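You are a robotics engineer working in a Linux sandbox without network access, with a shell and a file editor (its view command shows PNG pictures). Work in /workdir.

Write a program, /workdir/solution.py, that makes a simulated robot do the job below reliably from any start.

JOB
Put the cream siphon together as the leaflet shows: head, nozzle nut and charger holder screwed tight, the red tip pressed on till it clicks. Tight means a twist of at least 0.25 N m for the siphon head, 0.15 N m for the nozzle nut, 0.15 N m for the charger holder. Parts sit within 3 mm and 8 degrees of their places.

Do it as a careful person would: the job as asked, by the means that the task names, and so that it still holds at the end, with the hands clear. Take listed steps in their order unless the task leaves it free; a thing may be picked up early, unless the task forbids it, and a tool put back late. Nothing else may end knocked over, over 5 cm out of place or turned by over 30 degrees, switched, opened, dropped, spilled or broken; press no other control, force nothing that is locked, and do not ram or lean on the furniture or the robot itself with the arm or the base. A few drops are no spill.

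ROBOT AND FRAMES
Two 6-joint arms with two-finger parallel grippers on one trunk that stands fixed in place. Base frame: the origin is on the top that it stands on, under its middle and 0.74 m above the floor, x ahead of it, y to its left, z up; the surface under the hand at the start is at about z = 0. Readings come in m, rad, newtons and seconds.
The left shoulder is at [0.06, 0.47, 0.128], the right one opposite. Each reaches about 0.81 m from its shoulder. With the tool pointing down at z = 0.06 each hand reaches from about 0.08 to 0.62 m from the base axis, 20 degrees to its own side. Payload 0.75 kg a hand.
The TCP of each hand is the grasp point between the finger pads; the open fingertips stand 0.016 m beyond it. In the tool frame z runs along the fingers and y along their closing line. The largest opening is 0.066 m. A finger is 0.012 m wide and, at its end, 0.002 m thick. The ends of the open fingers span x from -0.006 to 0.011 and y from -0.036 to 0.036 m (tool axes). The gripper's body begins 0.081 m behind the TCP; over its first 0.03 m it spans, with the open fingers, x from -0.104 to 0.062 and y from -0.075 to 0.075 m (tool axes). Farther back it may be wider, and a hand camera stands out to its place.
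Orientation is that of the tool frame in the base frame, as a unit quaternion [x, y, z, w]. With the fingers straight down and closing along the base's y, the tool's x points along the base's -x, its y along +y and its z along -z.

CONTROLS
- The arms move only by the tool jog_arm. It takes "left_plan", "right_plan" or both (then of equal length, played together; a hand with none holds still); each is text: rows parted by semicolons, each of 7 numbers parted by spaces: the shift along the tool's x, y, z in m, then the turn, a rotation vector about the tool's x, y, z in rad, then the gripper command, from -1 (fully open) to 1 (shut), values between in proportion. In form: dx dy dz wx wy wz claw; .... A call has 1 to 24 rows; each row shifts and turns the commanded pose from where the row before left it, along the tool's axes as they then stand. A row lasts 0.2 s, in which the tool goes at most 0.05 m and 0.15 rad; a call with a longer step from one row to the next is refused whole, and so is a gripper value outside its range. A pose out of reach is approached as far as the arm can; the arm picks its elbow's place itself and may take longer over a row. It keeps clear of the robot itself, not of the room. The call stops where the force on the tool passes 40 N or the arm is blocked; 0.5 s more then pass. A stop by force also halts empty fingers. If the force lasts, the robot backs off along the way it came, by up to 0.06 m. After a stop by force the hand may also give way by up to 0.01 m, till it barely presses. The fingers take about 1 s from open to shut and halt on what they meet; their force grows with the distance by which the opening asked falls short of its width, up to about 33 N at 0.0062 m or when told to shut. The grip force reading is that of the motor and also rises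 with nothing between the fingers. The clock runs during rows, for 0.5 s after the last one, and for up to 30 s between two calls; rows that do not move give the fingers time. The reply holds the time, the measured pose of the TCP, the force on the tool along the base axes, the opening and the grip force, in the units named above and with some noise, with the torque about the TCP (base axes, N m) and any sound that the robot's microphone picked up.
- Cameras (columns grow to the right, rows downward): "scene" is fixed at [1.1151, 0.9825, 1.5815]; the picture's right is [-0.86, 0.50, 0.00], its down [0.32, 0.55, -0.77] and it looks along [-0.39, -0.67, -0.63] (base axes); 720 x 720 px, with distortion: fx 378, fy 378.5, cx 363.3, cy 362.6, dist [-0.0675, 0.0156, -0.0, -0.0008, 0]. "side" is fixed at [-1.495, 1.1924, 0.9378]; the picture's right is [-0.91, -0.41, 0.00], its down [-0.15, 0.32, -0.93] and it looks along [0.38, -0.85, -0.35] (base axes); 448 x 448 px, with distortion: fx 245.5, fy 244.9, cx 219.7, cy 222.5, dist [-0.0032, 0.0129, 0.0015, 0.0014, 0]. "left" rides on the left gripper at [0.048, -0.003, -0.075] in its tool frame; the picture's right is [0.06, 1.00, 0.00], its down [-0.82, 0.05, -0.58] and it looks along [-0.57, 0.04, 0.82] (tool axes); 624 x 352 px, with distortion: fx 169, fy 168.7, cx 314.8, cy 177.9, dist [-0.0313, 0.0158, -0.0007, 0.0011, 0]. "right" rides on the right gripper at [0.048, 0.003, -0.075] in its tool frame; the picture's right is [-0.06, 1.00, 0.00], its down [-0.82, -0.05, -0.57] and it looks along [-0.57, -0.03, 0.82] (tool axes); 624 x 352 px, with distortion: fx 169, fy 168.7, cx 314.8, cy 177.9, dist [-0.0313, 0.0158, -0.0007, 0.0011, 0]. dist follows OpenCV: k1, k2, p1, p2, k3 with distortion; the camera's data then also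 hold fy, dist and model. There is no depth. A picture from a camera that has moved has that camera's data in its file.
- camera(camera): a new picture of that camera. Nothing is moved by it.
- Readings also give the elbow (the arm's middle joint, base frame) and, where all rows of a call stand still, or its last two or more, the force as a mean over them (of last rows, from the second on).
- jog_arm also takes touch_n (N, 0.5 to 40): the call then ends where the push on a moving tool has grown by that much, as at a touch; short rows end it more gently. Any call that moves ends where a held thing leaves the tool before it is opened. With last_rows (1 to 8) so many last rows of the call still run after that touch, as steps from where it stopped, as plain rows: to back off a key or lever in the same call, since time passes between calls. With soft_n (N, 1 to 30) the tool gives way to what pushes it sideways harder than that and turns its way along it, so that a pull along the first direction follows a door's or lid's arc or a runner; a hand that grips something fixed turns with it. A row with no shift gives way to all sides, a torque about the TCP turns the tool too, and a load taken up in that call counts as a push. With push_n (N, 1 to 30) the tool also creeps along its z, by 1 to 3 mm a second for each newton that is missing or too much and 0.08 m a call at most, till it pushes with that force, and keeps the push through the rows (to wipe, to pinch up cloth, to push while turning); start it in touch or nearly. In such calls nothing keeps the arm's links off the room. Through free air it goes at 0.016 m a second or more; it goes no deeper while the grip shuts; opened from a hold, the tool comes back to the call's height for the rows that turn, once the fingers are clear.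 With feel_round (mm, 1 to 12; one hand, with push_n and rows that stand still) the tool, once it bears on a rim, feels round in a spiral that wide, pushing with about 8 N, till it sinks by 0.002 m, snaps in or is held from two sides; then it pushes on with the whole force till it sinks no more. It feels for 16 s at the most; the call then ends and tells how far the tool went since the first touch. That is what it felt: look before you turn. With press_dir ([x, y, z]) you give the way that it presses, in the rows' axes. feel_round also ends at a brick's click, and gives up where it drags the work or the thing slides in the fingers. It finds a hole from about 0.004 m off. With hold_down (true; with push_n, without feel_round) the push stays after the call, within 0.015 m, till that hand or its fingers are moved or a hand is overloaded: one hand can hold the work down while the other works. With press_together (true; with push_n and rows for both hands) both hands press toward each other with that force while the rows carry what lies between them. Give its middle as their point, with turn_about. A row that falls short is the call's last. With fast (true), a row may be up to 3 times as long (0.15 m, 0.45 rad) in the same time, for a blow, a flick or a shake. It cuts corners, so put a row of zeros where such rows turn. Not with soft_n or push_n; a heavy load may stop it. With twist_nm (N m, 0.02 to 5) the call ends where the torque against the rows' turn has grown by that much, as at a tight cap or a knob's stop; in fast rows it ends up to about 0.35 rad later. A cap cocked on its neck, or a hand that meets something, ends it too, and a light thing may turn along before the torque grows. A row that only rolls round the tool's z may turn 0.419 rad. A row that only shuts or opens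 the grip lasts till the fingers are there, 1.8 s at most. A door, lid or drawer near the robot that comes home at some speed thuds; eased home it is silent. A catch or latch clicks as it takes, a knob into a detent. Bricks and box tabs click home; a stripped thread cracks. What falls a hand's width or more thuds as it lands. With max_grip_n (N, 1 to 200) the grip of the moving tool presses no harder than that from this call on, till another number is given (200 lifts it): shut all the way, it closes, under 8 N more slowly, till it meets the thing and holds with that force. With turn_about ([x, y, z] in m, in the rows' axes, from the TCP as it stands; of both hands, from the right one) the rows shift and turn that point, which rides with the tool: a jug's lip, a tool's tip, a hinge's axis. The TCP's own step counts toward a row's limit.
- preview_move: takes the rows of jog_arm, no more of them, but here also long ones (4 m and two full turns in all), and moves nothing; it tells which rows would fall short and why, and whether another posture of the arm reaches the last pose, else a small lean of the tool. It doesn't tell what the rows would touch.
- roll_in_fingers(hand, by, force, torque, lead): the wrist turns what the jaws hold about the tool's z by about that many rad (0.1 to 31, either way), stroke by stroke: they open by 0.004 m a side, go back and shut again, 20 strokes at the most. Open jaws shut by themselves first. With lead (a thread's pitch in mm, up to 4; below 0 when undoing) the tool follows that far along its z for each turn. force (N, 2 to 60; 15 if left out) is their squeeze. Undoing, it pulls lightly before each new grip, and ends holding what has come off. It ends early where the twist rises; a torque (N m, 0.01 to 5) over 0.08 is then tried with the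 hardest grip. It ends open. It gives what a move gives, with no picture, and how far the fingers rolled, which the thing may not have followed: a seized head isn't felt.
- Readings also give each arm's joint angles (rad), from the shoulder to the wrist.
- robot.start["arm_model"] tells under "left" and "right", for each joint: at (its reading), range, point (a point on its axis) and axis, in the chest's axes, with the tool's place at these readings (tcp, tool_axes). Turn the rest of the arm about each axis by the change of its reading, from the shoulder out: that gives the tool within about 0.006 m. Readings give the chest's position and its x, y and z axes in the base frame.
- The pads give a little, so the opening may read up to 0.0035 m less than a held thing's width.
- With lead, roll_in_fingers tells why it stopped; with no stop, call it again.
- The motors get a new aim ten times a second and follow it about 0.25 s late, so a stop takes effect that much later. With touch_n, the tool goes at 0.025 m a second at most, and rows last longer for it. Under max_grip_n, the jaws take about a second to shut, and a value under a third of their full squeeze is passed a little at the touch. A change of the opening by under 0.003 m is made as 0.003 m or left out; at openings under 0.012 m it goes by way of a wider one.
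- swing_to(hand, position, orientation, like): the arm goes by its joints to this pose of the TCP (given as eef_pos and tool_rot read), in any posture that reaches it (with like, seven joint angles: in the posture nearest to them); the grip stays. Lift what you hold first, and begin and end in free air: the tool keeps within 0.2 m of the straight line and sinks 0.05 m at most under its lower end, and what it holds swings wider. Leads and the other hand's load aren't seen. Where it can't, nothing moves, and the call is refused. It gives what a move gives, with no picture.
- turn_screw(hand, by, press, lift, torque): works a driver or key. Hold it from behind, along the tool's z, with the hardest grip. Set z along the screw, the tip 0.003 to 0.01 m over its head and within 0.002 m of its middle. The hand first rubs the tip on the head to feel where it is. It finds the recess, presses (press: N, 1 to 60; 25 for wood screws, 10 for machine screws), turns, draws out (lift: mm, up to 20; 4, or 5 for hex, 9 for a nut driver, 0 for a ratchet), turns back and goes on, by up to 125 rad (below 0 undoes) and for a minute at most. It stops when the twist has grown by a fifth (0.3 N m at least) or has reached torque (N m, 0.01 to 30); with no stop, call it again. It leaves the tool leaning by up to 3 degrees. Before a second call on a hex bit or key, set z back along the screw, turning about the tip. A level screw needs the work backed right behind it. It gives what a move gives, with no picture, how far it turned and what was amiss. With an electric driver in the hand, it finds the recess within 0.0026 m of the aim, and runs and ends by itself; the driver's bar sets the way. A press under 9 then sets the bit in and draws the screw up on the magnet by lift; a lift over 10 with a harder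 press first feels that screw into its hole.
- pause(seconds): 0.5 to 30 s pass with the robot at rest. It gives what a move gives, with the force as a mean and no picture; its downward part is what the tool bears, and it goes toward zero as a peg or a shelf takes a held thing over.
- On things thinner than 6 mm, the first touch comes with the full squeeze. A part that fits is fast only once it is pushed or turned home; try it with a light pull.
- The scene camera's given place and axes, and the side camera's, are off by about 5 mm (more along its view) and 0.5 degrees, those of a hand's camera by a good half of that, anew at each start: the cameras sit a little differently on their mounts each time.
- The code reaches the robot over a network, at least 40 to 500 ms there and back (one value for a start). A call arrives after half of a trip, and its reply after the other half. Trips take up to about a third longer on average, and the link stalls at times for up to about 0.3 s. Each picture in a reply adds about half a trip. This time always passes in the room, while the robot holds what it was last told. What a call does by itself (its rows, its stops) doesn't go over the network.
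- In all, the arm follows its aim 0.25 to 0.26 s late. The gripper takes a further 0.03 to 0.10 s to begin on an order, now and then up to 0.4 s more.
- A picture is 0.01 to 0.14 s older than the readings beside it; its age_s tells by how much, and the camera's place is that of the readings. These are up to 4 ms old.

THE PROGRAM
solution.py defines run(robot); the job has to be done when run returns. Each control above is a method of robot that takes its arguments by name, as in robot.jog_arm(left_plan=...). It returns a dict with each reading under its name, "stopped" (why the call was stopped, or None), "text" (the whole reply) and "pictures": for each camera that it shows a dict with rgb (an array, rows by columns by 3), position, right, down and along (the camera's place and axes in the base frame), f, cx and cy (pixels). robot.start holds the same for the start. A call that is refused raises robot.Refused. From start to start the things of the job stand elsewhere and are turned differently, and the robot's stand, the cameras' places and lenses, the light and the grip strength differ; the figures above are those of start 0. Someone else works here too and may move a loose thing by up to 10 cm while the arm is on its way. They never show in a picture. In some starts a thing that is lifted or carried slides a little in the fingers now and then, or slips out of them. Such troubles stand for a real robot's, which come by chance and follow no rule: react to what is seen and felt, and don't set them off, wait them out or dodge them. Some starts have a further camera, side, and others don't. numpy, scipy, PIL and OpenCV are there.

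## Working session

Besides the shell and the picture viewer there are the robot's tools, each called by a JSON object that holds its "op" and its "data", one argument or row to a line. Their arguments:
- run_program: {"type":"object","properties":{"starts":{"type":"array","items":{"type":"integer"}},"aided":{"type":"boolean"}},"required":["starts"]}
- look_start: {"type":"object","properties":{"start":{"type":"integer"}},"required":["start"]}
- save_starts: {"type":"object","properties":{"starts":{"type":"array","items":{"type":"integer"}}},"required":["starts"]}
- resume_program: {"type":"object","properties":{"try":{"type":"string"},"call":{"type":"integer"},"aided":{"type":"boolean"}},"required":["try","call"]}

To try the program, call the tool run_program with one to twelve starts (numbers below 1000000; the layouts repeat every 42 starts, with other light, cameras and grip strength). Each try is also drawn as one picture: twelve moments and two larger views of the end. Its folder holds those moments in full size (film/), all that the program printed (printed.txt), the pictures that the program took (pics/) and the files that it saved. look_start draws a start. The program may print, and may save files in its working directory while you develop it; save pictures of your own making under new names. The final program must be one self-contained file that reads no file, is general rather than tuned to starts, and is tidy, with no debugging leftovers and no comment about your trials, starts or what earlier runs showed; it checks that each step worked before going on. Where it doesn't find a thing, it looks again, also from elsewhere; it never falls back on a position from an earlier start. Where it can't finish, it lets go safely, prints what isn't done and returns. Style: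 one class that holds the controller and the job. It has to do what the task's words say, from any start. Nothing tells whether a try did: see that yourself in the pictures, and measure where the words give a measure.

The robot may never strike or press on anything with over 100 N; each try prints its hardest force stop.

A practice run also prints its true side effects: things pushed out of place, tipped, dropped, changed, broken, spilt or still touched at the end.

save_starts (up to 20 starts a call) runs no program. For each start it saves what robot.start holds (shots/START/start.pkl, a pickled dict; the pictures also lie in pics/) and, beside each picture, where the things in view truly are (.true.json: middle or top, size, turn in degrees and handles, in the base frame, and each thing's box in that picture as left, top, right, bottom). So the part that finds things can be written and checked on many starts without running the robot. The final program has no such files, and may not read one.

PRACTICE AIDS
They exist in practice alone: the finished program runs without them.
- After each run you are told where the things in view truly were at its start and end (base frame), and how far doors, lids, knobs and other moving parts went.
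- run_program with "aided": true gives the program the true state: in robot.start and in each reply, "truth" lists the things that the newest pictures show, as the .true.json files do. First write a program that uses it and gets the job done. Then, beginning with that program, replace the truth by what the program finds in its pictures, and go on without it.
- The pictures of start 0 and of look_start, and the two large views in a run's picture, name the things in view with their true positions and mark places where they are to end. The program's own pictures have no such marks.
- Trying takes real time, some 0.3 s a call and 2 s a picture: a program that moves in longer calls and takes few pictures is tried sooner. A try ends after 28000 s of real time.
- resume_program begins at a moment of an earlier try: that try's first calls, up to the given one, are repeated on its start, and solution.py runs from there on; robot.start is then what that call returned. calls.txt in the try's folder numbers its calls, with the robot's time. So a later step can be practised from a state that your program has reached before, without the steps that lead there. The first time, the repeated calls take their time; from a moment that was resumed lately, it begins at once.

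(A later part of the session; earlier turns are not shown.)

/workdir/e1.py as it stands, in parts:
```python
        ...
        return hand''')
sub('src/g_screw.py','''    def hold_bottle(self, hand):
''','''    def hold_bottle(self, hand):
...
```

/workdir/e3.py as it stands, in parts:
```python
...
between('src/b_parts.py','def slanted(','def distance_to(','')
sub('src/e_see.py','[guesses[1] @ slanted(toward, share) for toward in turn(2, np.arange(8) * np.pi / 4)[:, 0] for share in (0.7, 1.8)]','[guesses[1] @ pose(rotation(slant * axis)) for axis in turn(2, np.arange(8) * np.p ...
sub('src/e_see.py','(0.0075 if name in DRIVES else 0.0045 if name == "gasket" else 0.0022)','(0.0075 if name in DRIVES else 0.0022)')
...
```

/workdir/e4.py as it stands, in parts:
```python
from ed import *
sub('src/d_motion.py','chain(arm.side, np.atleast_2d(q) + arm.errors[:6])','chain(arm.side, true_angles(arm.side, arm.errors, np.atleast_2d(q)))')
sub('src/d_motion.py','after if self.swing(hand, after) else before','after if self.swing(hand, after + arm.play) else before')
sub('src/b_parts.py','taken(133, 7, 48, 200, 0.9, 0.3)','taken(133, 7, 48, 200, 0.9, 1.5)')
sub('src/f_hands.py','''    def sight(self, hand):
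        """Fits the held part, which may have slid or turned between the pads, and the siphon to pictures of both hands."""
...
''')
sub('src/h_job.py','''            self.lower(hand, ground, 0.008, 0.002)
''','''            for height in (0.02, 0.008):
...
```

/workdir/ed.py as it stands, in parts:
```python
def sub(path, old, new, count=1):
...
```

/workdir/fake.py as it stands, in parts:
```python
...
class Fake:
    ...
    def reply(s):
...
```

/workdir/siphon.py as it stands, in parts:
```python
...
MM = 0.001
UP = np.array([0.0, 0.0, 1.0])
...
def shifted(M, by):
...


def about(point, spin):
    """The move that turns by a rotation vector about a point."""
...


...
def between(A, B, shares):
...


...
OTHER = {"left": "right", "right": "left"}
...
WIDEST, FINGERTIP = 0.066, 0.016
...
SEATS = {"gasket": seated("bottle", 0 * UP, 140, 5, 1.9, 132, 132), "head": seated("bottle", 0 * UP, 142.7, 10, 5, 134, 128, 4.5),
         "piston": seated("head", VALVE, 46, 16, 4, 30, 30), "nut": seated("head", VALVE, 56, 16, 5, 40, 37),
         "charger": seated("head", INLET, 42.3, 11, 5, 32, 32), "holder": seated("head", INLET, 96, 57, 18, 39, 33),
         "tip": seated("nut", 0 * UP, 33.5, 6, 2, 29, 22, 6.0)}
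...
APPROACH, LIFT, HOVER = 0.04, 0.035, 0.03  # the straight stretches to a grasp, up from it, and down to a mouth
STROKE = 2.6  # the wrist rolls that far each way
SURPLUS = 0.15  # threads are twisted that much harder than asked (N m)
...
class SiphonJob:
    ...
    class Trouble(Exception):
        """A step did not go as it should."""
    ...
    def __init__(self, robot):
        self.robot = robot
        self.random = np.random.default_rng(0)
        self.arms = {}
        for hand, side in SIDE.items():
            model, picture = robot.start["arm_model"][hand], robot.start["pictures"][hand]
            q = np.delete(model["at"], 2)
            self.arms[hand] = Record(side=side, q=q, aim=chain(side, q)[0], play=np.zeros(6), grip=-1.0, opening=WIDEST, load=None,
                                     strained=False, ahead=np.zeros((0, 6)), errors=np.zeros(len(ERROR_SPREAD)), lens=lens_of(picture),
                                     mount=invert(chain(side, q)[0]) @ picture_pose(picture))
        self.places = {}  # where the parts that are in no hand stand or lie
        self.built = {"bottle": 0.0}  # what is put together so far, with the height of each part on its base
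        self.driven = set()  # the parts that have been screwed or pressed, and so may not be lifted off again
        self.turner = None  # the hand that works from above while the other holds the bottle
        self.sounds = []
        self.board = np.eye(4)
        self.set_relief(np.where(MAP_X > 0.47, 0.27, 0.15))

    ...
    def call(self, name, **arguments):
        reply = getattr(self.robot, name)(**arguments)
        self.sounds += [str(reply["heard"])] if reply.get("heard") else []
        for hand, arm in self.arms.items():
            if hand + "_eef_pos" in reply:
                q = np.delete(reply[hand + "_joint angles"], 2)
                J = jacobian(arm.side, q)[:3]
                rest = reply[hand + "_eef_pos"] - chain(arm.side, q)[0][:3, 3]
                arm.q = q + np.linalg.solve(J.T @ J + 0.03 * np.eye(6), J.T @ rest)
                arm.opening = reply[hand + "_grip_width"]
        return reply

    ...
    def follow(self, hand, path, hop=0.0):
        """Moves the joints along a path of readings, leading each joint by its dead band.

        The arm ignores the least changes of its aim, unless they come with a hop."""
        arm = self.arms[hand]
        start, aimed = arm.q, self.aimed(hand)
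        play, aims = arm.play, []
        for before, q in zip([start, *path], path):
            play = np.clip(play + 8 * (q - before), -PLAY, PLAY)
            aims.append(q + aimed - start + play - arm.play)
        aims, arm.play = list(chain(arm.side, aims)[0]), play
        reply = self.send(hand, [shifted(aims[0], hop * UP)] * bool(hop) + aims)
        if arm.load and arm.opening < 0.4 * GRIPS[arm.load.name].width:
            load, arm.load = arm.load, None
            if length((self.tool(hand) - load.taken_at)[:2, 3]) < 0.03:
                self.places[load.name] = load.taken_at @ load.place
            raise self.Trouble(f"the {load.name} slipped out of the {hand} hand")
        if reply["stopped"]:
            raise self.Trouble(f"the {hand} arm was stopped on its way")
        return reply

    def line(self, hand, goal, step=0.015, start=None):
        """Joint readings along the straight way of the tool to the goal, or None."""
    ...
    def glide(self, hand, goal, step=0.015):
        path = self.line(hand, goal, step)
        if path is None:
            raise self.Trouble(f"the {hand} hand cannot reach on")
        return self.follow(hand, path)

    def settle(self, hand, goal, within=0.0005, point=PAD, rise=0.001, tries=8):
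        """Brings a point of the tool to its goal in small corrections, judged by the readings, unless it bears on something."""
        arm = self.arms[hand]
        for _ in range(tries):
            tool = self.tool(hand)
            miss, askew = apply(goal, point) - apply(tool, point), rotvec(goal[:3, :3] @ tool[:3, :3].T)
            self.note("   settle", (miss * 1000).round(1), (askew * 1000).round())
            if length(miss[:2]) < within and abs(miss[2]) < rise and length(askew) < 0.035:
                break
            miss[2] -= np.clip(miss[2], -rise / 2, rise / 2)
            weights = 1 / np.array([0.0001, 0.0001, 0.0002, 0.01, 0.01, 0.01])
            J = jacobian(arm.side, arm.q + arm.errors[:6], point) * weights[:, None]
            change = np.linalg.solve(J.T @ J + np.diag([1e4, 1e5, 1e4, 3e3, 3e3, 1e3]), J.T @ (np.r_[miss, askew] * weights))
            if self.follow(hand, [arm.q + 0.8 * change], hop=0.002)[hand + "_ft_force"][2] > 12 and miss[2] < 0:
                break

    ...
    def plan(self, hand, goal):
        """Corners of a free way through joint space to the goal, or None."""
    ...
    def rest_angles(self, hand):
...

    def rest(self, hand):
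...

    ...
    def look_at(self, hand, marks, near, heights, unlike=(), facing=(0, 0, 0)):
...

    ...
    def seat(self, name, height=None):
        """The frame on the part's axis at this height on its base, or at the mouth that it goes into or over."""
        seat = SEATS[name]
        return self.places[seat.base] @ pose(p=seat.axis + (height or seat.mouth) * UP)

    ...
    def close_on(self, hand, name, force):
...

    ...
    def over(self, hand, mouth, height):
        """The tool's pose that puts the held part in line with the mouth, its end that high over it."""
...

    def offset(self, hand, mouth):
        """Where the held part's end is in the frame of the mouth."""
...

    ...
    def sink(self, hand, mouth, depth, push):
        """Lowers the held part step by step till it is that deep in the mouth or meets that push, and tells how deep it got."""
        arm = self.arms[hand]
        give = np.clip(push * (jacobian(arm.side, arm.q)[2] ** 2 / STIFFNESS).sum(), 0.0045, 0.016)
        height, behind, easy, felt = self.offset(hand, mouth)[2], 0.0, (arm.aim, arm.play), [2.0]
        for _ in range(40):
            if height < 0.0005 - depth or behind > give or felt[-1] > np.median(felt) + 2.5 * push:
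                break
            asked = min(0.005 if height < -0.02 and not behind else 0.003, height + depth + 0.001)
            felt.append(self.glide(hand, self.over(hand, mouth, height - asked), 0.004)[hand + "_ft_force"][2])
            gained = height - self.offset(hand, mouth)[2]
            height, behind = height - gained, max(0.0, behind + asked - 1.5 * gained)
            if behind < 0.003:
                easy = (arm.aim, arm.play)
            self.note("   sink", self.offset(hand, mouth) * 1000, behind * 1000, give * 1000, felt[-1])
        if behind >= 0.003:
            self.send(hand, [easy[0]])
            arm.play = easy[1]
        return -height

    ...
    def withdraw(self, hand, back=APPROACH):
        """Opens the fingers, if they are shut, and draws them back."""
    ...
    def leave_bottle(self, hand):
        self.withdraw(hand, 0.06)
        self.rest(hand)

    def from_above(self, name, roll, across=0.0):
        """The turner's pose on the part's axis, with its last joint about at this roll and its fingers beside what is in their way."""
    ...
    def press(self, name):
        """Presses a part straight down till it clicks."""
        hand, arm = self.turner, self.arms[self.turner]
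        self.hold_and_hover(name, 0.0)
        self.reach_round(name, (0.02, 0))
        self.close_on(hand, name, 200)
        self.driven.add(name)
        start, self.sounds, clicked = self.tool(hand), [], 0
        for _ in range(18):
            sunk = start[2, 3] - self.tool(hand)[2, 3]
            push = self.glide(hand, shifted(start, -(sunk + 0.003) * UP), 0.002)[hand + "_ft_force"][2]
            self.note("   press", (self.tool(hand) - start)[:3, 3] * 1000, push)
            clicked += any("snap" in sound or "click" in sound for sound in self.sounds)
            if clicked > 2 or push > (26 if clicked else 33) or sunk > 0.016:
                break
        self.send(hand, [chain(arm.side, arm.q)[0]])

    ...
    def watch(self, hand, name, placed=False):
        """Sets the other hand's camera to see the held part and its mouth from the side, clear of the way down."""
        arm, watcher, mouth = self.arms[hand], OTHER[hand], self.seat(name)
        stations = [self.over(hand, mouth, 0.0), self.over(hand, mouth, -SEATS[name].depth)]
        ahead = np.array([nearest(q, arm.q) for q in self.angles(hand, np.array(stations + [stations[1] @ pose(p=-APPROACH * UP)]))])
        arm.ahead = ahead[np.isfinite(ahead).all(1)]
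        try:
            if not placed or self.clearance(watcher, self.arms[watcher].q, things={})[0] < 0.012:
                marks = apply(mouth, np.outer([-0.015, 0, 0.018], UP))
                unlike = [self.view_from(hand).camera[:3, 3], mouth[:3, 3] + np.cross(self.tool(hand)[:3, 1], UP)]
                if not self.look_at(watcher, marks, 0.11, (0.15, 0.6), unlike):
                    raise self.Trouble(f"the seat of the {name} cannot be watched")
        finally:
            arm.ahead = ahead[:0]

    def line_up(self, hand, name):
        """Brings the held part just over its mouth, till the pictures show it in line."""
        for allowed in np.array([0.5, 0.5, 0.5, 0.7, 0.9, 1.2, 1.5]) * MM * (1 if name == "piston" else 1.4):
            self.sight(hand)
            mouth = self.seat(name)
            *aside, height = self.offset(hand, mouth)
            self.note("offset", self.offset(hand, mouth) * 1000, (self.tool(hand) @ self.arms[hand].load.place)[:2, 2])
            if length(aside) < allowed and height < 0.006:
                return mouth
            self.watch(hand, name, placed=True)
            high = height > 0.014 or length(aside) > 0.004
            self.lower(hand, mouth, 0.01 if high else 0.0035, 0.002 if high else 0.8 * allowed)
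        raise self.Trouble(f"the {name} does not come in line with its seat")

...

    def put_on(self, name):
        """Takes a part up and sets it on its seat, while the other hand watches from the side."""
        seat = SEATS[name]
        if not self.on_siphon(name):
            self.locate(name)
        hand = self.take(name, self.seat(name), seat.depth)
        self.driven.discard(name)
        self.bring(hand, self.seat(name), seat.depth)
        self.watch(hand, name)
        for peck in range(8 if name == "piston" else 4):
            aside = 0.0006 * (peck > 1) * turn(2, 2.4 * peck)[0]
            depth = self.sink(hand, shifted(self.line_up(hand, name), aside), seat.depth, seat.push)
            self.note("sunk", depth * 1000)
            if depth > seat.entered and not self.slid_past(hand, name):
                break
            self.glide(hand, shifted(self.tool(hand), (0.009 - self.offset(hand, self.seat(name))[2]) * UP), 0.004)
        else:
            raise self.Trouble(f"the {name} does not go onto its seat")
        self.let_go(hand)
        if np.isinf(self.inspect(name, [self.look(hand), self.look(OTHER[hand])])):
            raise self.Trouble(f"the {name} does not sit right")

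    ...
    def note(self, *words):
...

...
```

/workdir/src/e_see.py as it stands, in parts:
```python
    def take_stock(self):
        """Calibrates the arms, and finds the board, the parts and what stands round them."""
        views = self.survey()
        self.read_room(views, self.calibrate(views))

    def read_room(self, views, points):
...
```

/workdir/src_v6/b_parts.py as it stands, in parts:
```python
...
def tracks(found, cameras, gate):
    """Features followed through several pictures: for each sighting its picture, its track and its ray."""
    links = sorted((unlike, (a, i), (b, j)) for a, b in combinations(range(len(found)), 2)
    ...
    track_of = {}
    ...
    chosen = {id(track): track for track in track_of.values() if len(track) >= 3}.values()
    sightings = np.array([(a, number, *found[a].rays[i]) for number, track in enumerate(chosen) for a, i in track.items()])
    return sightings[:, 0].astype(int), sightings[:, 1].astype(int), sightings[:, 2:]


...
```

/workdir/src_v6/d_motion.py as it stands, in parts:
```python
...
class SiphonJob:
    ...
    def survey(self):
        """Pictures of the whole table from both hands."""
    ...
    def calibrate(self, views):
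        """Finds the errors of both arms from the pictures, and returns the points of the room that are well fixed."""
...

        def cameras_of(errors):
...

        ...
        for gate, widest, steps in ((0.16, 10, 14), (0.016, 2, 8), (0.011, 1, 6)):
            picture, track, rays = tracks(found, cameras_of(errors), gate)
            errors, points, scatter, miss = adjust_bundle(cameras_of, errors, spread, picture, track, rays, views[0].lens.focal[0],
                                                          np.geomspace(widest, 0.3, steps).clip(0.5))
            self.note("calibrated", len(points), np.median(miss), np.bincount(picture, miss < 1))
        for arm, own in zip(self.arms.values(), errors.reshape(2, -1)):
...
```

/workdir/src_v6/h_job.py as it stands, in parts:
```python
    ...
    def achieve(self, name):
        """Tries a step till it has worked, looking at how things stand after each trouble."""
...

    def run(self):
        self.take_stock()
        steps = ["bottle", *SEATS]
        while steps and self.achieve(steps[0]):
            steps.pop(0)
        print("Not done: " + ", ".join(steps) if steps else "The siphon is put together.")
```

```bash
cd /workdir && python - <<'EOF'
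from ed import *
sub('src/h_job.py','''                if not self.look_at(watcher, marks, 0.11, (0.15, 0.6), unlike):''','''                if not any(self.look_at(watcher, shown, 0.11, (0.15, 0.6), unlike) for shown in (marks, marks[:2])):''')
sub('src/h_job.py','''        """Brings the held part just over its mouth, till the pictures show it in line."""
        for allowed in np.array([0.5, 0.5, 0.5, 0.7, 0.9, 1.2, 1.5]) * MM * (1 if name == "piston" else 1.4):''','''        """Brings the held part just over its mouth, till the pictures show it in line. If that takes long, it is watched from elsewhere."""
        for count, allowed in enumerate(np.array([0.5, 0.5, 0.5, 0.7, 0.9, 0.9, 1.2, 1.5]) * MM * (1 if name == "piston" else 1.4)):''')
sub('src/h_job.py','self.watch(hand, name, placed=True)','self.watch(hand, name, placed=count != 4)')
between('src/h_job.py','    def put_on(','        seat = SEATS[name]\n        if not self.on_siphon','''    def draw_back(self, hand, name, peck):
        """Lifts a part that did not go on for another try. The gasket is also turned a little, as it may catch in one position."""
        lifted = shifted(self.tool(hand), (0.009 - self.offset(hand, self.seat(name))[2]) * UP)
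        self.glide(hand, lifted, 0.004)
        if name == "gasket":
            self.glide(hand, about(self.seat(name)[:3, 3], 0.06 * (2 + peck % 4) * (-1) ** peck * UP) @ lifted, 0.004)
        self.watch(hand, name, placed=peck % 3 != 1)

    def put_on(self, name):
        """Takes a part up and sets it on its seat, while the other hand watches from the side."""
''')
sub('src/h_job.py','''        for peck in range(8 if name == "piston" else 4):''','''        for peck in range(8 if name in ("gasket", "piston") else 4):''')
sub('src/h_job.py','''            self.glide(hand, shifted(self.tool(hand), (0.009 - self.offset(hand, self.seat(name))[2]) * UP), 0.004)
''','''            self.draw_back(hand, name, peck)
''')
sub('src/g_screw.py','''        self.withdraw(hand, 0.06)
        self.rest(hand)''','''        self.withdraw(hand, 0.06)
        if not self.plan(hand, self.rest_angles(hand)):
            self.rest(OTHER[hand])
        self.rest(hand)''')
sub('src/d_motion.py','''                arm.opening = reply[hand + "_grip_width"]''','''                arm.opening, arm.push = reply[hand + "_grip_width"], reply[hand + "_ft_force"][2]''')
sub('src/d_motion.py','''grip=-1.0, opening=WIDEST, load=None,''','''grip=-1.0, opening=WIDEST, push=0.0, load=None,''')
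sub('src/d_motion.py','''            if self.follow(hand, [arm.q + 0.8 * change], hop=0.002)[hand + "_ft_force"][2] > 12 and miss[2] < 0:''','''            self.follow(hand, [arm.q + 0.8 * change], hop=0.002)
            if arm.push > 12 and miss[2] < 0:''')
sub('src/d_motion.py','''            raise self.Trouble(f"the {hand} arm was stopped on its way")
        return reply
''','''            raise self.Trouble(f"the {hand} arm was stopped on its way")
''')
sub('src/d_motion.py','''        return self.follow(hand, path)

    def settle''','''        self.follow(hand, path)

    def settle''')
sub('src/f_hands.py','''            felt.append(self.glide(hand, self.over(hand, mouth, height - asked), 0.004)[hand + "_ft_force"][2])
''','''            self.glide(hand, self.over(hand, mouth, height - asked), 0.004)
            felt.append(arm.push)
''')
sub('src/g_screw.py','''            push = self.glide(hand, shifted(start, -(sunk + 0.003) * UP), 0.002)[hand + "_ft_force"][2]
            self.note("   press", (self.tool(hand) - start)[:3, 3] * 1000, push)''','''            self.glide(hand, shifted(start, -(sunk + 0.003) * UP), 0.002)
            self.note("   press", (self.tool(hand) - start)[:3, 3] * 1000, arm.push)''')
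sub('src/g_screw.py','or push > (26','or arm.push > (26')
sub('src/f_hands.py','''        tool = self.tool(hand)
        self.close_on(hand, name, grip.force)''','''        if self.arms[hand].push > TOUCH:
            self.settle(hand, shifted(self.tool(hand), 0.0015 * UP), 0.0015)
        tool = self.tool(hand)
        self.close_on(hand, name, grip.force)''')
sub('src/d_motion.py','''STROKE = 2.6''','''TOUCH = 7.5  # a push from below that friction in the joints does not explain (N)
STROKE = 2.6''')
EOF
./build.sh && grep -n "glide(.*\[\|follow(.*)\[" siphon.py | grep "force"; python - <<'EOF'
import pickle
C=pickle.load(open('/workdir/runs/030_start33/calls.pkl','rb'))
for k in ('camera','swing_to','jog_arm'):
    c=[c for c in C if c[1]==k][3]; print(k,[x for x in c[3] if x!='truth'])
EOF
cat fake.py | head -60; cat dev_solution.py strip.py
```

```text
camera ['stopped', 'text', 'taken']
swing_to ['stopped', 'text', 'time', 'left_eef_pos', 'left_tool_rot', 'left_ft_force', 'left_moment', 'left_grip_width', 'left_grip_force', 'left_joint angles', 'left_elbow', 'right_eef_pos', 'right_tool_rot', 'right_ft_force', 'right_moment', 'right_grip_width', 'right_grip_force', 'right_joint angles', 'right_elbow', 'chest position', 'chest axes', 'head pan, tilt']
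jog_arm ['stopped', 'text', 'time', 'left_eef_pos', 'left_tool_rot', 'left_ft_force', 'left_moment', 'left_grip_width', 'left_grip_force', 'left_joint angles', 'left_elbow', 'right_eef_pos', 'right_tool_rot', 'right_ft_force', 'right_moment', 'right_grip_width', 'right_grip_force', 'right_joint angles', 'right_elbow', "left joints allow a turn about the tool's z of", 'chest position', 'chest axes', 'head pan, tilt']
"""a kinematic stand-in for the robot, to catch slips in the code without a run"""
from harness import *
class Fake:
    class Refused(Exception): pass
    def __init__(s,n=0):
        from tools import truth
        s.start=pickle.load(open(f'/workdir/shots/{n}/start.pkl','rb')); s.start['truth']=list(truth(n).values())
        s.q={h:np.delete(s.start['arm_model'][h]['at'],2) for h in SIDE}; s.M={h:chain(SIDE[h],s.q[h])[0] for h in SIDE}; s.w={h:0.066 for h in SIDE}; s.t=0
        s.mount={h:invert(s.M[h])@picture_pose(s.start['pictures'][h]) for h in SIDE}
    def reply(s):
        r={'stopped':None,'text':'','time':s.t}
        for h in SIDE: r.update({h+'_eef_pos':s.M[h][:3,3].tolist(),h+'_joint angles':np.insert(s.q[h],2,0).tolist(),h+'_grip_width':s.w[h],h+'_ft_force':[0,0,0],h+'_moment':[0,0,0]})
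        return r
    def jog_arm(s,**k):
        for h in SIDE:
            for row in k.get(h+'_plan','').split(';'):
                if not row: continue
                v=np.array(row.split(),float); assert length(v[:3])<=0.05 and length(v[3:6])<=0.15
                s.M[h]=s.M[h]@pose(rotation(v[3:6]),v[:3]); q=nearest(postures(SIDE[h],s.M[h]),s.q[h]); assert not np.isnan(q).any(); s.q[h]=q; s.w[h]=0.033*(1-v[6]); s.t+=0.2
        s.t+=0.7; return s.reply()
    def camera(s,camera):
        p=dict(s.start['pictures'][camera]); C=s.M[camera]@s.mount[camera]; p.update(position=C[:3,3],right=C[:3,0],down=C[:3,1],along=C[:3,2]); return {'pictures':{camera:p}}
if __name__=='__main__':
    import solution,sys
    r=Fake(int(sys.argv[1])); os.makedirs('/tmp/fake',exist_ok=True); os.chdir('/tmp/fake')
    Dev.calibrate=lambda s,v:np.array([[0.6,0,0.1]]*3)
    solution.run(r); print(open('log.txt').read())
import sys; sys.path.insert(0,'/workdir')
from harness import *
def run(robot):
    j=Job(robot); j.tag='survey'; j.guarded(j.run)
"""builds the final solution from siphon.py: drops the notes, and reports unused names"""
import ast,sys,re
src=open('/workdir/siphon.py').read(); lines=src.split('\n'); tree=ast.parse(src); drop=set()
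for n in ast.walk(tree):
    if isinstance(n,ast.Expr) and isinstance(n.value,ast.Call) and isinstance(n.value.func,ast.Attribute) and n.value.func.attr in ('note','note_fit'):
        drop|=set(range(n.lineno-1,n.end_lineno))
    if isinstance(n,ast.FunctionDef) and n.name in ('note','note_fit'): drop|=set(range(n.lineno-1,n.end_lineno))
out='\n'.join(l for i,l in enumerate(lines) if i not in drop)
out=re.sub(r'\n{4,}','\n\n\n',out).rstrip()+'\n'
tree=ast.parse(out)
for f in ast.walk(tree):
    if isinstance(f,ast.FunctionDef):
        st={n.id for n in ast.walk(f) if isinstance(n,ast.Name) and isinstance(n.ctx,ast.Store)}|{a.arg for a in f.args.args}
        ld={n.id for n in ast.walk(f) if isinstance(n,ast.Name) and isinstance(n.ctx,ast.Load)}
        if st-ld-{'_'}: print('unused in',f.name,st-ld-{'_'})
loads={n.id for n in ast.walk(tree) if isinstance(n,ast.Name) and isinstance(n.ctx,ast.Load)}|{n.attr for n in ast.walk(tree) if isinstance(n,ast.Attribute) and isinstance(n.ctx,ast.Load)}
defs={n.name for n in ast.walk(tree) if isinstance(n,(ast.FunctionDef,ast.ClassDef))}|{t.id for n in tree.body if isinstance(n,ast.Assign) for t in ast.walk(n) if isinstance(t,ast.Name) and isinstance(t.ctx,ast.Store)}
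defs|={n.attr for n in ast.walk(tree) if isinstance(n,ast.Attribute) and isinstance(n.ctx,ast.Store)}|{(a.asname or a.name) for n in tree.body if isinstance(n,(ast.Import,ast.ImportFrom)) for a in n.names}
defs|={k.arg for n in ast.walk(tree) if isinstance(n,ast.Call) and getattr(n.func,'id','')=='Record' for k in n.keywords if k.arg}
print('never read:',defs-loads-{'__init__'})
print(len(out.split('\n')),'lines, longest',max(map(len,out.split('\n'))))
open(sys.argv[1] if len(sys.argv)>1 else '/workdir/final.py','w').write(out)
```

```bash
cd /workdir && python - <<'EOF'
from ed import *
between('src/h_job.py','    def run(self):',None,'''    def run(self):
        steps = ["bottle", *SEATS]
        if self.take_stock() or self.take_stock():
            while steps and self.achieve(steps[0]):
                steps.pop(0)
        print("Not done: " + ", ".join(steps) if steps else "The siphon is put together.")

''')
sub('src/e_see.py','''        """Calibrates the arms, and finds the board, the parts and what stands round them."""
        views = self.survey()
        self.read_room(views, self.calibrate(views))
''','''        """Calibrates the arms, and finds the board, the parts and what stands round them. Tells whether that worked."""
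        try:
            views = self.survey()
            self.read_room(views, self.calibrate(views))
        except (self.Trouble, self.robot.Refused) as trouble:
            print(f"first look: {trouble}")
            return False
        return True
''')
sub('src/d_motion.py','''            picture, track, rays = tracks(found, cameras_of(errors), gate)
''','''            picture, track, rays = tracks(found, cameras_of(errors), gate)
            if len(track) < 5 * len(views):
                raise self.Trouble("the pictures show too little to calibrate the arms by")
''')
sub('src/b_parts.py','''for a, i in track.items()])
    return sightings''','''for a, i in track.items()]).reshape(-1, 5)
    return sightings''')
EOF
./build.sh && grep -h calibrated runs/0{24,28,30}_start*/log.txt | awk '{print $5}' | sort -n | head -3; python strip.py /tmp/x.py; cp dev_solution.py solution.py
```

```text
216
218
238
unused in best_views {'self'}
unused in grasps {'self'}
never read: set()
2070 lines, longest 156
```

{"op": "run_program", "data": {
  "starts": [5,16,25,34,35,36,37,38,39,65,72,75],
  "aided": true
}}

```text
start 5: the program ran to its end; ended at 1236 s after 733 calls; force stops 0; side effects: none; picture: runs/031_start5/film.png
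truly, at the start (base frame, m): siphon bottle middle [0.322, -0.179, 0.08], turned 72.0 degrees; head gasket middle [0.337, 0.184, 0.016], turned -83.0 degrees; valve piston middle [0.282, 0.288, 0.023], turned -54.0 degrees; gas charger middle [0.356, -0.039, 0.042], turned 110.0 degrees; siphon head middle [0.179, 0.053, 0.033], turned -70.0 degrees; nozzle nut middle [0.29, -0.096, 0.022], turned -86.0 degrees; charger holder middle [0.487, -0.003, 0.013], turned 5.0 degrees; tulip tip middle [0.157, -0.12, 0.009], turned -36.0 degrees; siphon parts board middle [0.317, 0.062, 0.014], turned -83.0 degrees; siphon leaflet middle [0.587, 0.092, 0.133], turned -85.0 degrees
truly, at the end (base frame, m): siphon bottle middle [0.274, 0.102, 0.08], turned -154.0 degrees; gas charger middle [0.28, 0.087, 0.202], turned 39.0 degrees; siphon head middle [0.271, 0.112, 0.161], turned -69.0 degrees; nozzle nut middle [0.269, 0.117, 0.192], turned -75.0 degrees; charger holder middle [0.28, 0.087, 0.207], turned 76.0 degrees; tulip tip middle [0.269, 0.117, 0.216], turned -150.0 degrees; green staff t-shirt middle [0.336, 0.525, 0.04], its own corners (two of the hem, then the upper outer ends) [[0.41, 0.424, 0.002], [0.216, 0.53, 0.002], [0.223, 0.513, 0.019], [0.388, 0.532, 0.001]], the middle of its top edge [0.258, 0.573, 0.011], 14% lying open
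The siphon is put together.

start 16: the program ran to its end; ended at 1190 s after 753 calls; force stops 0; side effects: none; picture: runs/031_start16/film.png
truly, at the start (base frame, m): siphon bottle middle [0.361, -0.002, 0.08], turned 150.0 degrees; head gasket middle [0.309, 0.196, 0.016], turned 63.0 degrees; valve piston middle [0.263, -0.019, 0.023], turned 156.0 degrees; gas charger middle [0.327, -0.071, 0.042], turned 9.0 degrees; siphon head middle [0.225, 0.071, 0.033], turned -168.0 degrees; nozzle nut middle [0.22, -0.052, 0.021], turned 123.0 degrees; charger holder middle [0.452, -0.019, 0.023], turned 16.0 degrees; tulip tip middle [0.2, -0.131, 0.009], turned -159.0 degrees; siphon parts board middle [0.336, 0.038, 0.014], turned -83.0 degrees; siphon leaflet middle [0.617, 0.012, 0.133], turned -81.0 degrees; green staff t-shirt middle [0.319, 0.501, 0.04], its own corners (two of the hem, then the upper outer ends) [[0.4, 0.405, 0.002], [0.198, 0.497, 0.002], [0.207, 0.481, 0.019], [0.371, 0.511, 0.001]], the middle of its top edge [0.238, 0.544, 0.011], 14% lying open
truly, at the end (base frame, m): siphon bottle middle [0.131, 0.115, 0.07], turned 168.0 degrees; siphon head middle [0.141, 0.112, 0.151], turned 158.0 degrees; nozzle nut middle [0.146, 0.109, 0.182], turned -108.0 degrees; charger holder middle [0.117, 0.121, 0.197], turned 12.0 degrees; tulip tip middle [0.146, 0.109, 0.206], turned 5.0 degrees; green staff t-shirt middle [0.319, 0.501, 0.04], its own corners (two of the hem, then the upper outer ends) [[0.4, 0.405, 0.002], [0.198, 0.497, 0.002], [0.207, 0.481, 0.019], [0.371, 0.511, 0.001]], the middle of its top edge [0.238, 0.544, 0.011], 14% lying open
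truly, parts that move: label printer cover turns from 0 (shut) to 100 (open) degrees: -0 at the start, -0 to -0 on the way, -0 at the end
The siphon is put together.

start 25: the program ran to its end; ended at 1202 s after 737 calls; force stops 0; side effects: none; picture: runs/031_start25/film.png
truly, at the start (base frame, m): siphon bottle middle [0.335, -0.022, 0.08], turned -164.0 degrees; head gasket middle [0.313, 0.159, 0.016], turned -45.0 degrees; valve piston middle [0.214, 0.196, 0.013], turned 50.0 degrees; gas charger middle [0.419, -0.049, 0.042], turned 151.0 degrees; siphon head middle [0.21, -0.133, 0.033], turned 75.0 degrees; nozzle nut middle [0.176, -0.251, 0.022], turned 137.0 degrees; charger holder middle [0.289, -0.251, 0.024], turned -97.0 degrees; tulip tip middle [0.216, 0.001, 0.019], turned -96.0 degrees; siphon parts board middle [0.326, -0.059, 0.014], turned -98.0 degrees; siphon leaflet middle [0.584, -0.143, 0.133], turned -101.0 degrees; green staff t-shirt middle [0.455, 0.344, 0.04], its own corners (two of the hem, then the upper outer ends) [[0.499, 0.226, 0.002], [0.34, 0.381, 0.002], [0.343, 0.363, 0.019], [0.507, 0.336, 0.001]], the middle of its top edge [0.393, 0.411, 0.011], 14% lying open
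truly, at the end (base frame, m): siphon bottle middle [0.148, 0.097, 0.07], turned -98.0 degrees; head gasket middle [0.147, 0.097, 0.137], turned -84.0 degrees; siphon head middle [0.157, 0.101, 0.151], turned -159.0 degrees; nozzle nut middle [0.163, 0.103, 0.182], turned 153.0 degrees; charger holder middle [0.133, 0.092, 0.197], turned -77.0 degrees; tulip tip middle [0.163, 0.102, 0.206], turned -16.0 degrees; green staff t-shirt middle [0.455, 0.344, 0.04], its own corners (two of the hem, then the upper outer ends) [[0.499, 0.226, 0.002], [0.34, 0.381, 0.002], [0.343, 0.363, 0.019], [0.507, 0.336, 0.001]], the middle of its top edge [0.393, 0.411, 0.011], 14% lying open
bottle: the bottle slipped out of the right hand
The siphon is put together.

start 34: the program ran to its end; ended at 1558 s after 870 calls; force stops 0; side effects: none; picture: runs/031_start34/film.png
truly, at the start (base frame, m): siphon bottle middle [0.35, -0.041, 0.08], turned 122.0 degrees; head gasket middle [0.149, 0.083, 0.011], turned 62.0 degrees; valve piston middle [0.234, -0.092, 0.023], turned -10.0 degrees; gas charger middle [0.426, -0.089, 0.042], turned 95.0 degrees; siphon head middle [0.347, 0.188, 0.033], turned -126.0 degrees; nozzle nut middle [0.231, 0.005, 0.021], turned 34.0 degrees; charger holder middle [0.344, -0.176, 0.023], turned -60.0 degrees; tulip tip middle [0.233, -0.048, 0.019], turned 178.0 degrees; siphon parts board middle [0.316, 0.055, 0.014], turned -76.0 degrees; siphon leaflet middle [0.618, 0.024, 0.133], turned -81.0 degrees; green staff t-shirt middle [0.328, 0.494, 0.04], its own corners (two of the hem, then the upper outer ends) [[0.409, 0.397, 0.002], [0.208, 0.49, 0.002], [0.216, 0.474, 0.019], [0.38, 0.504, 0.001]], the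 middle of its top edge [0.248, 0.537, 0.011], 14% lying open
truly, at the end (base frame, m): siphon bottle middle [0.238, 0.093, 0.08], turned -176.0 degrees; head gasket middle [0.238, 0.093, 0.148], turned 100.0 degrees; siphon head middle [0.246, 0.1, 0.161], turned -141.0 degrees; nozzle nut middle [0.25, 0.103, 0.192], turned -108.0 degrees; charger holder middle [0.225, 0.083, 0.207], turned -108.0 degrees; tulip tip middle [0.25, 0.104, 0.216], turned 156.0 degrees; green staff t-shirt middle [0.328, 0.494, 0.04], its own corners (two of the hem, then the upper outer ends) [[0.409, 0.397, 0.002], [0.208, 0.49, 0.002], [0.216, 0.474, 0.019], [0.38, 0.504, 0.001]], the middle of its top edge [0.248, 0.537, 0.011], 14% lying open
nut: the nut does not go onto its seat
The siphon is put together.

start 35: the program ran to its end; ended at 1209 s after 753 calls; force stops 0; side effects: none; picture: runs/031_start35/film.png
truly, at the start (base frame, m): siphon bottle middle [0.256, 0.004, 0.08], turned -28.0 degrees; head gasket middle [0.161, 0.207, 0.016], turned -17.0 degrees; valve piston middle [0.409, 0.074, 0.013], turned 6.0 degrees; gas charger middle [0.219, -0.246, 0.042], turned -40.0 degrees; siphon head middle [0.191, -0.104, 0.033], turned 162.0 degrees; nozzle nut middle [0.078, -0.225, 0.022], turned 52.0 degrees; charger holder middle [0.349, -0.053, 0.024], turned 79.0 degrees; tulip tip middle [0.15, -0.177, 0.019], turned -2.0 degrees; siphon leaflet middle [0.506, -0.12, 0.133], turned -101.0 degrees; siphon parts board middle [0.242, -0.032, 0.014], turned -100.0 degrees; green staff t-shirt middle [0.384, 0.384, 0.04], its own corners (two of the hem, then the upper outer ends) [[0.43, 0.266, 0.002], [0.269, 0.419, 0.002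], [0.272, 0.402, 0.019], [0.437, 0.377, 0.001]], the middle of its top edge [0.322, 0.451, 0.011], 14% lying open; coffee filter bag middle [0.735, -0.055, 0.168], turned 92.0 degrees
truly, at the end (base frame, m): siphon bottle middle [0.25, 0.085, 0.08], turned -25.0 degrees; head gasket middle [0.249, 0.085, 0.148], turned -12.0 degrees; siphon head middle [0.255, 0.093, 0.161], turned -121.0 degrees; nozzle nut middle [0.258, 0.098, 0.192], turned -145.0 degrees; charger holder middle [0.241, 0.071, 0.207], turned -94.0 degrees; tulip tip middle [0.258, 0.098, 0.216], turned -55.0 degrees; green staff t-shirt middle [0.384, 0.384, 0.04], its own corners (two of the hem, then the upper outer ends) [[0.43, 0.266, 0.002], [0.269, 0.419, 0.002], [0.272, 0.402, 0.019], [0.437, 0.377, 0.001]], the middle of its top edge [0.322, 0.451, 0.011], 14% lying open; siphon leaflet middle [0.506, -0.12, 0.133], turned -101.0 degrees
truly, parts that move: dripper valve turns from 0 (shut) to 90 (open) degrees: 0 at the start, 0 to 0 on the way, 0 at the end; second seaming roll slides from 0 (shut) to 13 (open) mm: -0 at the start, -0 to -0 on the way, -0 at the end; grounds drawer slides from 0 (shut) to 75 (open) mm: 0 at the start, 0 to 0 on the way, 0 at the end
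The siphon is put together.

start 36: the program ran to its end; ended at 1238 s after 737 calls; force stops 0; side effects: none; picture: runs/031_start36/film.png
truly, at the start (base frame, m): siphon bottle middle [0.287, -0.283, 0.08], turned 160.0 degrees; head gasket middle [0.22, -0.095, 0.016], turned -168.0 degrees; valve piston middle [0.225, 0.042, 0.023], turned 165.0 degrees; gas charger middle [0.392, -0.005, 0.042], turned -45.0 degrees; siphon head middle [0.421, 0.115, 0.033], turned -75.0 degrees; nozzle nut middle [0.219, 0.077, 0.022], turned -59.0 degrees; charger holder middle [0.372, -0.127, 0.024], turned -61.0 degrees; tulip tip middle [0.31, 0.033, 0.019], turned 137.0 degrees; siphon parts board middle [0.317, -0.064, 0.014], turned -94.0 degrees; siphon leaflet middle [0.584, -0.017, 0.133], turned -96.0 degrees; green staff t-shirt middle [0.419, 0.383, 0.04], its own corners (two of the hem, then the upper outer ends) [[0.475, 0.271, 0.002], [0.301, 0.408, 0.002], [0.305, 0.391, 0.019], [0.472, 0.381, 0.001]], the middle of its top edge [0.351, 0.444, 0.011], 14% lying open
truly, at the end (base frame, m): siphon bottle middle [0.132, -0.061, 0.07], turned -171.0 degrees; siphon head middle [0.141, -0.066, 0.151], turned 152.0 degrees; nozzle nut middle [0.146, -0.068, 0.182], turned -39.0 degrees; charger holder middle [0.117, -0.054, 0.197], turned -104.0 degrees; tulip tip middle [0.146, -0.068, 0.206], turned -34.0 degrees; green staff t-shirt middle [0.419, 0.383, 0.04], its own corners (two of the hem, then the upper outer ends) [[0.475, 0.271, 0.002], [0.301, 0.408, 0.002], [0.305, 0.391, 0.019], [0.472, 0.381, 0.001]], the middle of its top edge [0.351, 0.444, 0.011], 14% lying open
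The siphon is put together.

start 37: the program ran to its end; ended at 1111 s after 726 calls; force stops 0; side effects: none; picture: runs/031_start37/film.png
truly, at the start (base frame, m): siphon bottle middle [0.441, 0.069, 0.08], turned 152.0 degrees; head gasket middle [0.293, 0.131, 0.016], turned -150.0 degrees; valve piston middle [0.222, -0.002, 0.023], turned 1.0 degrees; gas charger middle [0.416, 0.003, 0.042], turned -72.0 degrees; siphon head middle [0.248, -0.073, 0.033], turned -95.0 degrees; nozzle nut middle [0.262, -0.16, 0.021], turned 74.0 degrees; charger holder middle [0.368, -0.218, 0.019], turned -144.0 degrees; tulip tip middle [0.31, -0.125, 0.019], turned -98.0 degrees; siphon parts board middle [0.34, 0.054, 0.014], turned -88.0 degrees; siphon leaflet middle [0.611, 0.067, 0.133], turned -87.0 degrees; green staff t-shirt middle [0.378, 0.51, 0.04], its own corners (two of the hem, then the upper outer ends) [[0.448, 0.405, 0.002], [0.258, 0.519, 0.002], [0.265, 0.502, 0.019], [0.431, 0.514, 0.001]], the middle of its top edge [0.302, 0.561, 0.011], 14% lying open
truly, at the end (base frame, m): siphon bottle middle [0.146, 0.104, 0.07], turned 11.0 degrees; siphon head middle [0.139, 0.098, 0.151], turned 40.0 degrees; nozzle nut middle [0.134, 0.094, 0.182], turned -172.0 degrees; charger holder middle [0.158, 0.115, 0.197], turned -99.0 degrees; tulip tip middle [0.134, 0.094, 0.206], turned -128.0 degrees; green staff t-shirt middle [0.378, 0.51, 0.04], its own corners (two of the hem, then the upper outer ends) [[0.448, 0.405, 0.002], [0.258, 0.519, 0.002], [0.265, 0.502, 0.019], [0.431, 0.514, 0.001]], the middle of its top edge [0.302, 0.561, 0.011], 14% lying open
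The siphon is put together.

start 38: the program ran to its end; ended at 1264 s after 762 calls; force stops 0; side effects: none; picture: runs/031_start38/film.png
truly, at the start (base frame, m): siphon bottle middle [0.331, -0.105, 0.08], turned -16.0 degrees; head gasket middle [0.221, 0.175, 0.016], turned -166.0 degrees; valve piston middle [0.237, 0.016, 0.023], turned 170.0 degrees; gas charger middle [0.343, -0.349, 0.032], turned -165.0 degrees; siphon head middle [0.376, 0.113, 0.033], turned 72.0 degrees; nozzle nut middle [0.197, -0.217, 0.022], turned 154.0 degrees; charger holder middle [0.423, 0.015, 0.024], turned 69.0 degrees; tulip tip middle [0.173, -0.085, 0.019], turned -104.0 degrees; siphon parts board middle [0.301, -0.053, 0.014], turned -90.0 degrees; siphon leaflet middle [0.571, -0.055, 0.133], turned -90.0 degrees; green staff t-shirt middle [0.364, 0.4, 0.04], its own corners (two of the hem, then the upper outer ends) [[0.428, 0.292, 0.002], [0.244, 0.416, 0.002], [0.25, 0.399, 0.019], [0.416, 0.402, 0.001]], the middle of its top edge [0.291, 0.456, 0.011], 14% lying open
truly, at the end (base frame, m): siphon bottle middle [0.295, -0.117, 0.08], turned -12.0 degrees; head gasket middle [0.295, -0.117, 0.147], turned 180.0 degrees; siphon head middle [0.29, -0.108, 0.161], turned -59.0 degrees; nozzle nut middle [0.287, -0.103, 0.192], turned 109.0 degrees; charger holder middle [0.303, -0.13, 0.207], turned 103.0 degrees; tulip tip middle [0.286, -0.103, 0.216], turned 114.0 degrees; green staff t-shirt middle [0.364, 0.4, 0.04], its own corners (two of the hem, then the upper outer ends) [[0.428, 0.292, 0.002], [0.244, 0.416, 0.002], [0.25, 0.399, 0.019], [0.416, 0.402, 0.001]], the middle of its top edge [0.291, 0.456, 0.011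], 14% lying open
truly, parts that move: grounds drawer slides from 0 (shut) to 75 (open) mm: 0 at the start, 0 to 0 on the way, 0 at the end; label printer cover turns from 0 (shut) to 100 (open) degrees: -0 at the start, -0 to -0 on the way, -0 at the end
The siphon is put together.

start 39: the program ran to its end; ended at 1238 s after 808 calls; force stops 0; side effects: none; picture: runs/031_start39/film.png
truly, at the start (base frame, m): siphon bottle middle [0.328, -0.143, 0.08], turned 13.0 degrees; head gasket middle [0.166, -0.051, 0.013], turned -91.0 degrees; valve piston middle [0.25, -0.24, 0.023], turned 46.0 degrees; gas charger middle [0.401, 0.01, 0.042], turned -161.0 degrees; siphon head middle [0.392, 0.146, 0.033], turned -123.0 degrees; nozzle nut middle [0.214, -0.221, 0.021], turned -11.0 degrees; charger holder middle [0.384, -0.04, 0.023], turned 37.0 degrees; tulip tip middle [0.206, -0.286, 0.017], turned 162.0 degrees; siphon parts board middle [0.319, -0.069, 0.014], turned -81.0 degrees; siphon leaflet middle [0.587, -0.017, 0.133], turned -85.0 degrees; green staff t-shirt middle [0.339, 0.418, 0.04], its own corners (two of the hem, then the upper outer ends) [[0.413, 0.316, 0.002], [0.219, 0.423, 0.002], [0.226, 0.406, 0.019], [0.391, 0.424, 0.001]], the middle of its top edge [0.262, 0.466, 0.011], 14% lying open
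truly, at the end (base frame, m): siphon bottle middle [0.196, 0.099, 0.08], turned 140.0 degrees; head gasket middle [0.196, 0.099, 0.147], turned -99.0 degrees; gas charger middle [0.181, 0.092, 0.202], turned 114.0 degrees; siphon head middle [0.205, 0.103, 0.161], turned -157.0 degrees; nozzle nut middle [0.211, 0.105, 0.192], turned -167.0 degrees; charger holder middle [0.181, 0.092, 0.207], turned -98.0 degrees; tulip tip middle [0.211, 0.105, 0.216], turned -21.0 degrees; green staff t-shirt middle [0.339, 0.418, 0.04], its own corners (two of the hem, then the upper outer ends) [[0.413, 0.316, 0.002], [0.219, 0.423, 0.002], [0.226, 0.406, 0.019], [0.391, 0.424, 0.001]], the middle of its top edge [0.262, 0.466, 0.011], 14% lying open
truly, parts that move: label printer cover turns from 0 (shut) to 100 (open) degrees: -0 at the start, -0 to -0 on the way, -0 at the end
charger: the charger slipped out of the left hand
The siphon is put together.

start 65: the program ran to its end; ended at 1232 s after 735 calls; force stops 0; side effects: none; picture: runs/031_start65/film.png
truly, at the start (base frame, m): siphon bottle middle [0.343, -0.136, 0.08], turned 160.0 degrees; head gasket middle [0.233, 0.141, 0.016], turned -164.0 degrees; valve piston middle [0.322, 0.141, 0.005], turned 144.0 degrees; gas charger middle [0.22, -0.016, 0.042], turned -48.0 degrees; siphon head middle [0.317, -0.012, 0.033], turned 154.0 degrees; nozzle nut middle [0.15, 0.04, 0.021], turned 70.0 degrees; charger holder middle [0.291, -0.349, 0.023], turned 50.0 degrees; tulip tip middle [0.176, -0.18, 0.019], turned 162.0 degrees; siphon leaflet middle [0.499, -0.148, 0.133], turned -101.0 degrees; siphon parts board middle [0.236, -0.111, 0.014], turned -101.0 degrees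; green staff t-shirt middle [0.379, 0.324, 0.04], its own corners (two of the hem, then the upper outer ends) [[0.422, 0.206, 0.002], [0.264, 0.361, 0.002], [0.267, 0.343, 0.019], [0.431, 0.316, 0.001]], the middle of its top edge [0.317, 0.392, 0.011], 14% lying open; coffee filter bag middle [0.723, -0.12, 0.168], turned 91.0 degrees
truly, at the end (base frame, m): siphon bottle middle [0.212, -0.091, 0.08], turned 165.0 degrees; head gasket middle [0.212, -0.091, 0.147], turned 11.0 degrees; siphon head middle [0.221, -0.095, 0.161], turned 159.0 degrees; nozzle nut middle [0.227, -0.097, 0.192], turned 17.0 degrees; charger holder middle [0.197, -0.086, 0.207], turned -120.0 degrees; tulip tip middle [0.227, -0.097, 0.216], turned -3.0 degrees; green staff t-shirt middle [0.379, 0.324, 0.04], its own corners (two of the hem, then the upper outer ends) [[0.422, 0.206, 0.002], [0.264, 0.361, 0.002], [0.267, 0.343, 0.019], [0.431, 0.316, 0.001]], the middle of its top edge [0.317, 0.392, 0.011], 14% lying open; siphon leaflet middle [0.499, -0.148, 0.133], turned -101.0 degrees; siphon parts board middle [0.236, -0.111, 0.014], turned -101.0 degrees
truly, parts that move: label printer cover turns from 0 (shut) to 100 (open) degrees: -0 at the start, -0 to -0 on the way, -0 at the end; print key of the label printer slides from 0 (shut) to 3 (open) mm: -0 at the start, -0 to -0 on the way, -0 at the end
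The siphon is put together.

start 72: the program ran to its end; ended at 1373 s after 866 calls; force stops 0; side effects: none; picture: runs/031_start72/film.png
truly, at the start (base frame, m): siphon bottle middle [0.392, 0.065, 0.08], turned -95.0 degrees; head gasket middle [0.246, 0.143, 0.016], turned 16.0 degrees; valve piston middle [0.17, 0.311, 0.023], turned -54.0 degrees; gas charger middle [0.454, 0.093, 0.042], turned 153.0 degrees; siphon head middle [0.386, 0.252, 0.033], turned 67.0 degrees; nozzle nut middle [0.27, -0.025, 0.022], turned 2.0 degrees; charger holder middle [0.361, -0.063, 0.024], turned 38.0 degrees; tulip tip middle [0.11, 0.132, 0.009], turned -6.0 degrees; siphon parts board middle [0.317, 0.113, 0.014], turned -83.0 degrees; siphon leaflet middle [0.576, 0.164, 0.133], turned -80.0 degrees; green staff t-shirt middle [0.305, 0.581, 0.04], its own corners (two of the hem, then the upper outer ends) [[0.387, 0.486, 0.002], [0.184, 0.576, 0.002], [0.193, 0.56, 0.019], [0.356, 0.592, 0.001]], the middle of its top edge [0.224, 0.623, 0.011], 14% lying open
truly, at the end (base frame, m): siphon bottle middle [0.159, -0.105, 0.07], turned -135.0 degrees; siphon head middle [0.158, -0.095, 0.151], turned -81.0 degrees; nozzle nut middle [0.157, -0.089, 0.182], turned -73.0 degrees; charger holder middle [0.162, -0.121, 0.197], turned -25.0 degrees; tulip tip middle [0.157, -0.089, 0.206], turned 107.0 degrees; green staff t-shirt middle [0.305, 0.581, 0.04], its own corners (two of the hem, then the upper outer ends) [[0.387, 0.486, 0.002], [0.184, 0.576, 0.002], [0.193, 0.56, 0.019], [0.356, 0.592, 0.001]], the middle of its top edge [0.224, 0.623, 0.011], 14% lying open; siphon parts board middle [0.317, 0.113, 0.014], turned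 -83.0 degrees
truly, parts that move: grounds drawer slides from 0 (shut) to 75 (open) mm: 0 at the start, 0 to 0 on the way, 0 at the end
bottle: the bottle slipped out of the left hand
The siphon is put together.

start 75: the program ran to its end; ended at 1322 s after 742 calls; force stops 0; side effects: none; picture: runs/031_start75/film.png
truly, at the start (base frame, m): siphon bottle middle [0.323, 0.029, 0.08], turned 103.0 degrees; head gasket middle [0.187, 0.026, 0.016], turned -115.0 degrees; valve piston middle [0.173, 0.269, 0.013], turned -148.0 degrees; gas charger middle [0.238, 0.104, 0.042], turned 172.0 degrees; siphon head middle [0.338, 0.172, 0.033], turned 67.0 degrees; nozzle nut middle [0.183, -0.234, 0.022], turned -122.0 degrees; charger holder middle [0.342, -0.15, 0.024], turned 75.0 degrees; tulip tip middle [0.112, -0.005, 0.019], turned -18.0 degrees; siphon leaflet middle [0.498, -0.002, 0.133], turned -93.0 degrees; siphon parts board middle [0.229, 0.012, 0.014], turned -93.0 degrees; green staff t-shirt middle [0.31, 0.462, 0.04], its own corners (two of the hem, then the upper outer ends) [[0.37, 0.351, 0.002], [0.192, 0.483, 0.002], [0.197, 0.466, 0.019], [0.363, 0.461, 0.001]], the middle of its top edge [0.24, 0.521, 0.011], 14% lying open; label roll middle [0.724, 0.302, 0.189], turned 87.0 degrees
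truly, at the end (base frame, m): siphon bottle middle [0.218, -0.082, 0.08], turned 60.0 degrees; siphon head middle [0.221, -0.073, 0.161], turned -110.0 degrees; nozzle nut middle [0.223, -0.067, 0.192], turned -100.0 degrees; charger holder middle [0.212, -0.097, 0.207], turned -21.0 degrees; tulip tip middle [0.223, -0.067, 0.216], turned 82.0 degrees; green staff t-shirt middle [0.31, 0.462, 0.04], its own corners (two of the hem, then the upper outer ends) [[0.37, 0.351, 0.002], [0.192, 0.483, 0.002], [0.197, 0.466, 0.019], [0.363, 0.461, 0.001]], the middle of its top edge [0.24, 0.521, 0.011], 14% lying open
truly, parts that move: label printer cover turns from 0 (shut) to 100 (open) degrees: -0 at the start, -0 to -0 on the way, -0 at the end; grounds drawer slides from 0 (shut) to 75 (open) mm: 0 at the start, 0 to 0 on the way, 0 at the end
The siphon is put together.
```

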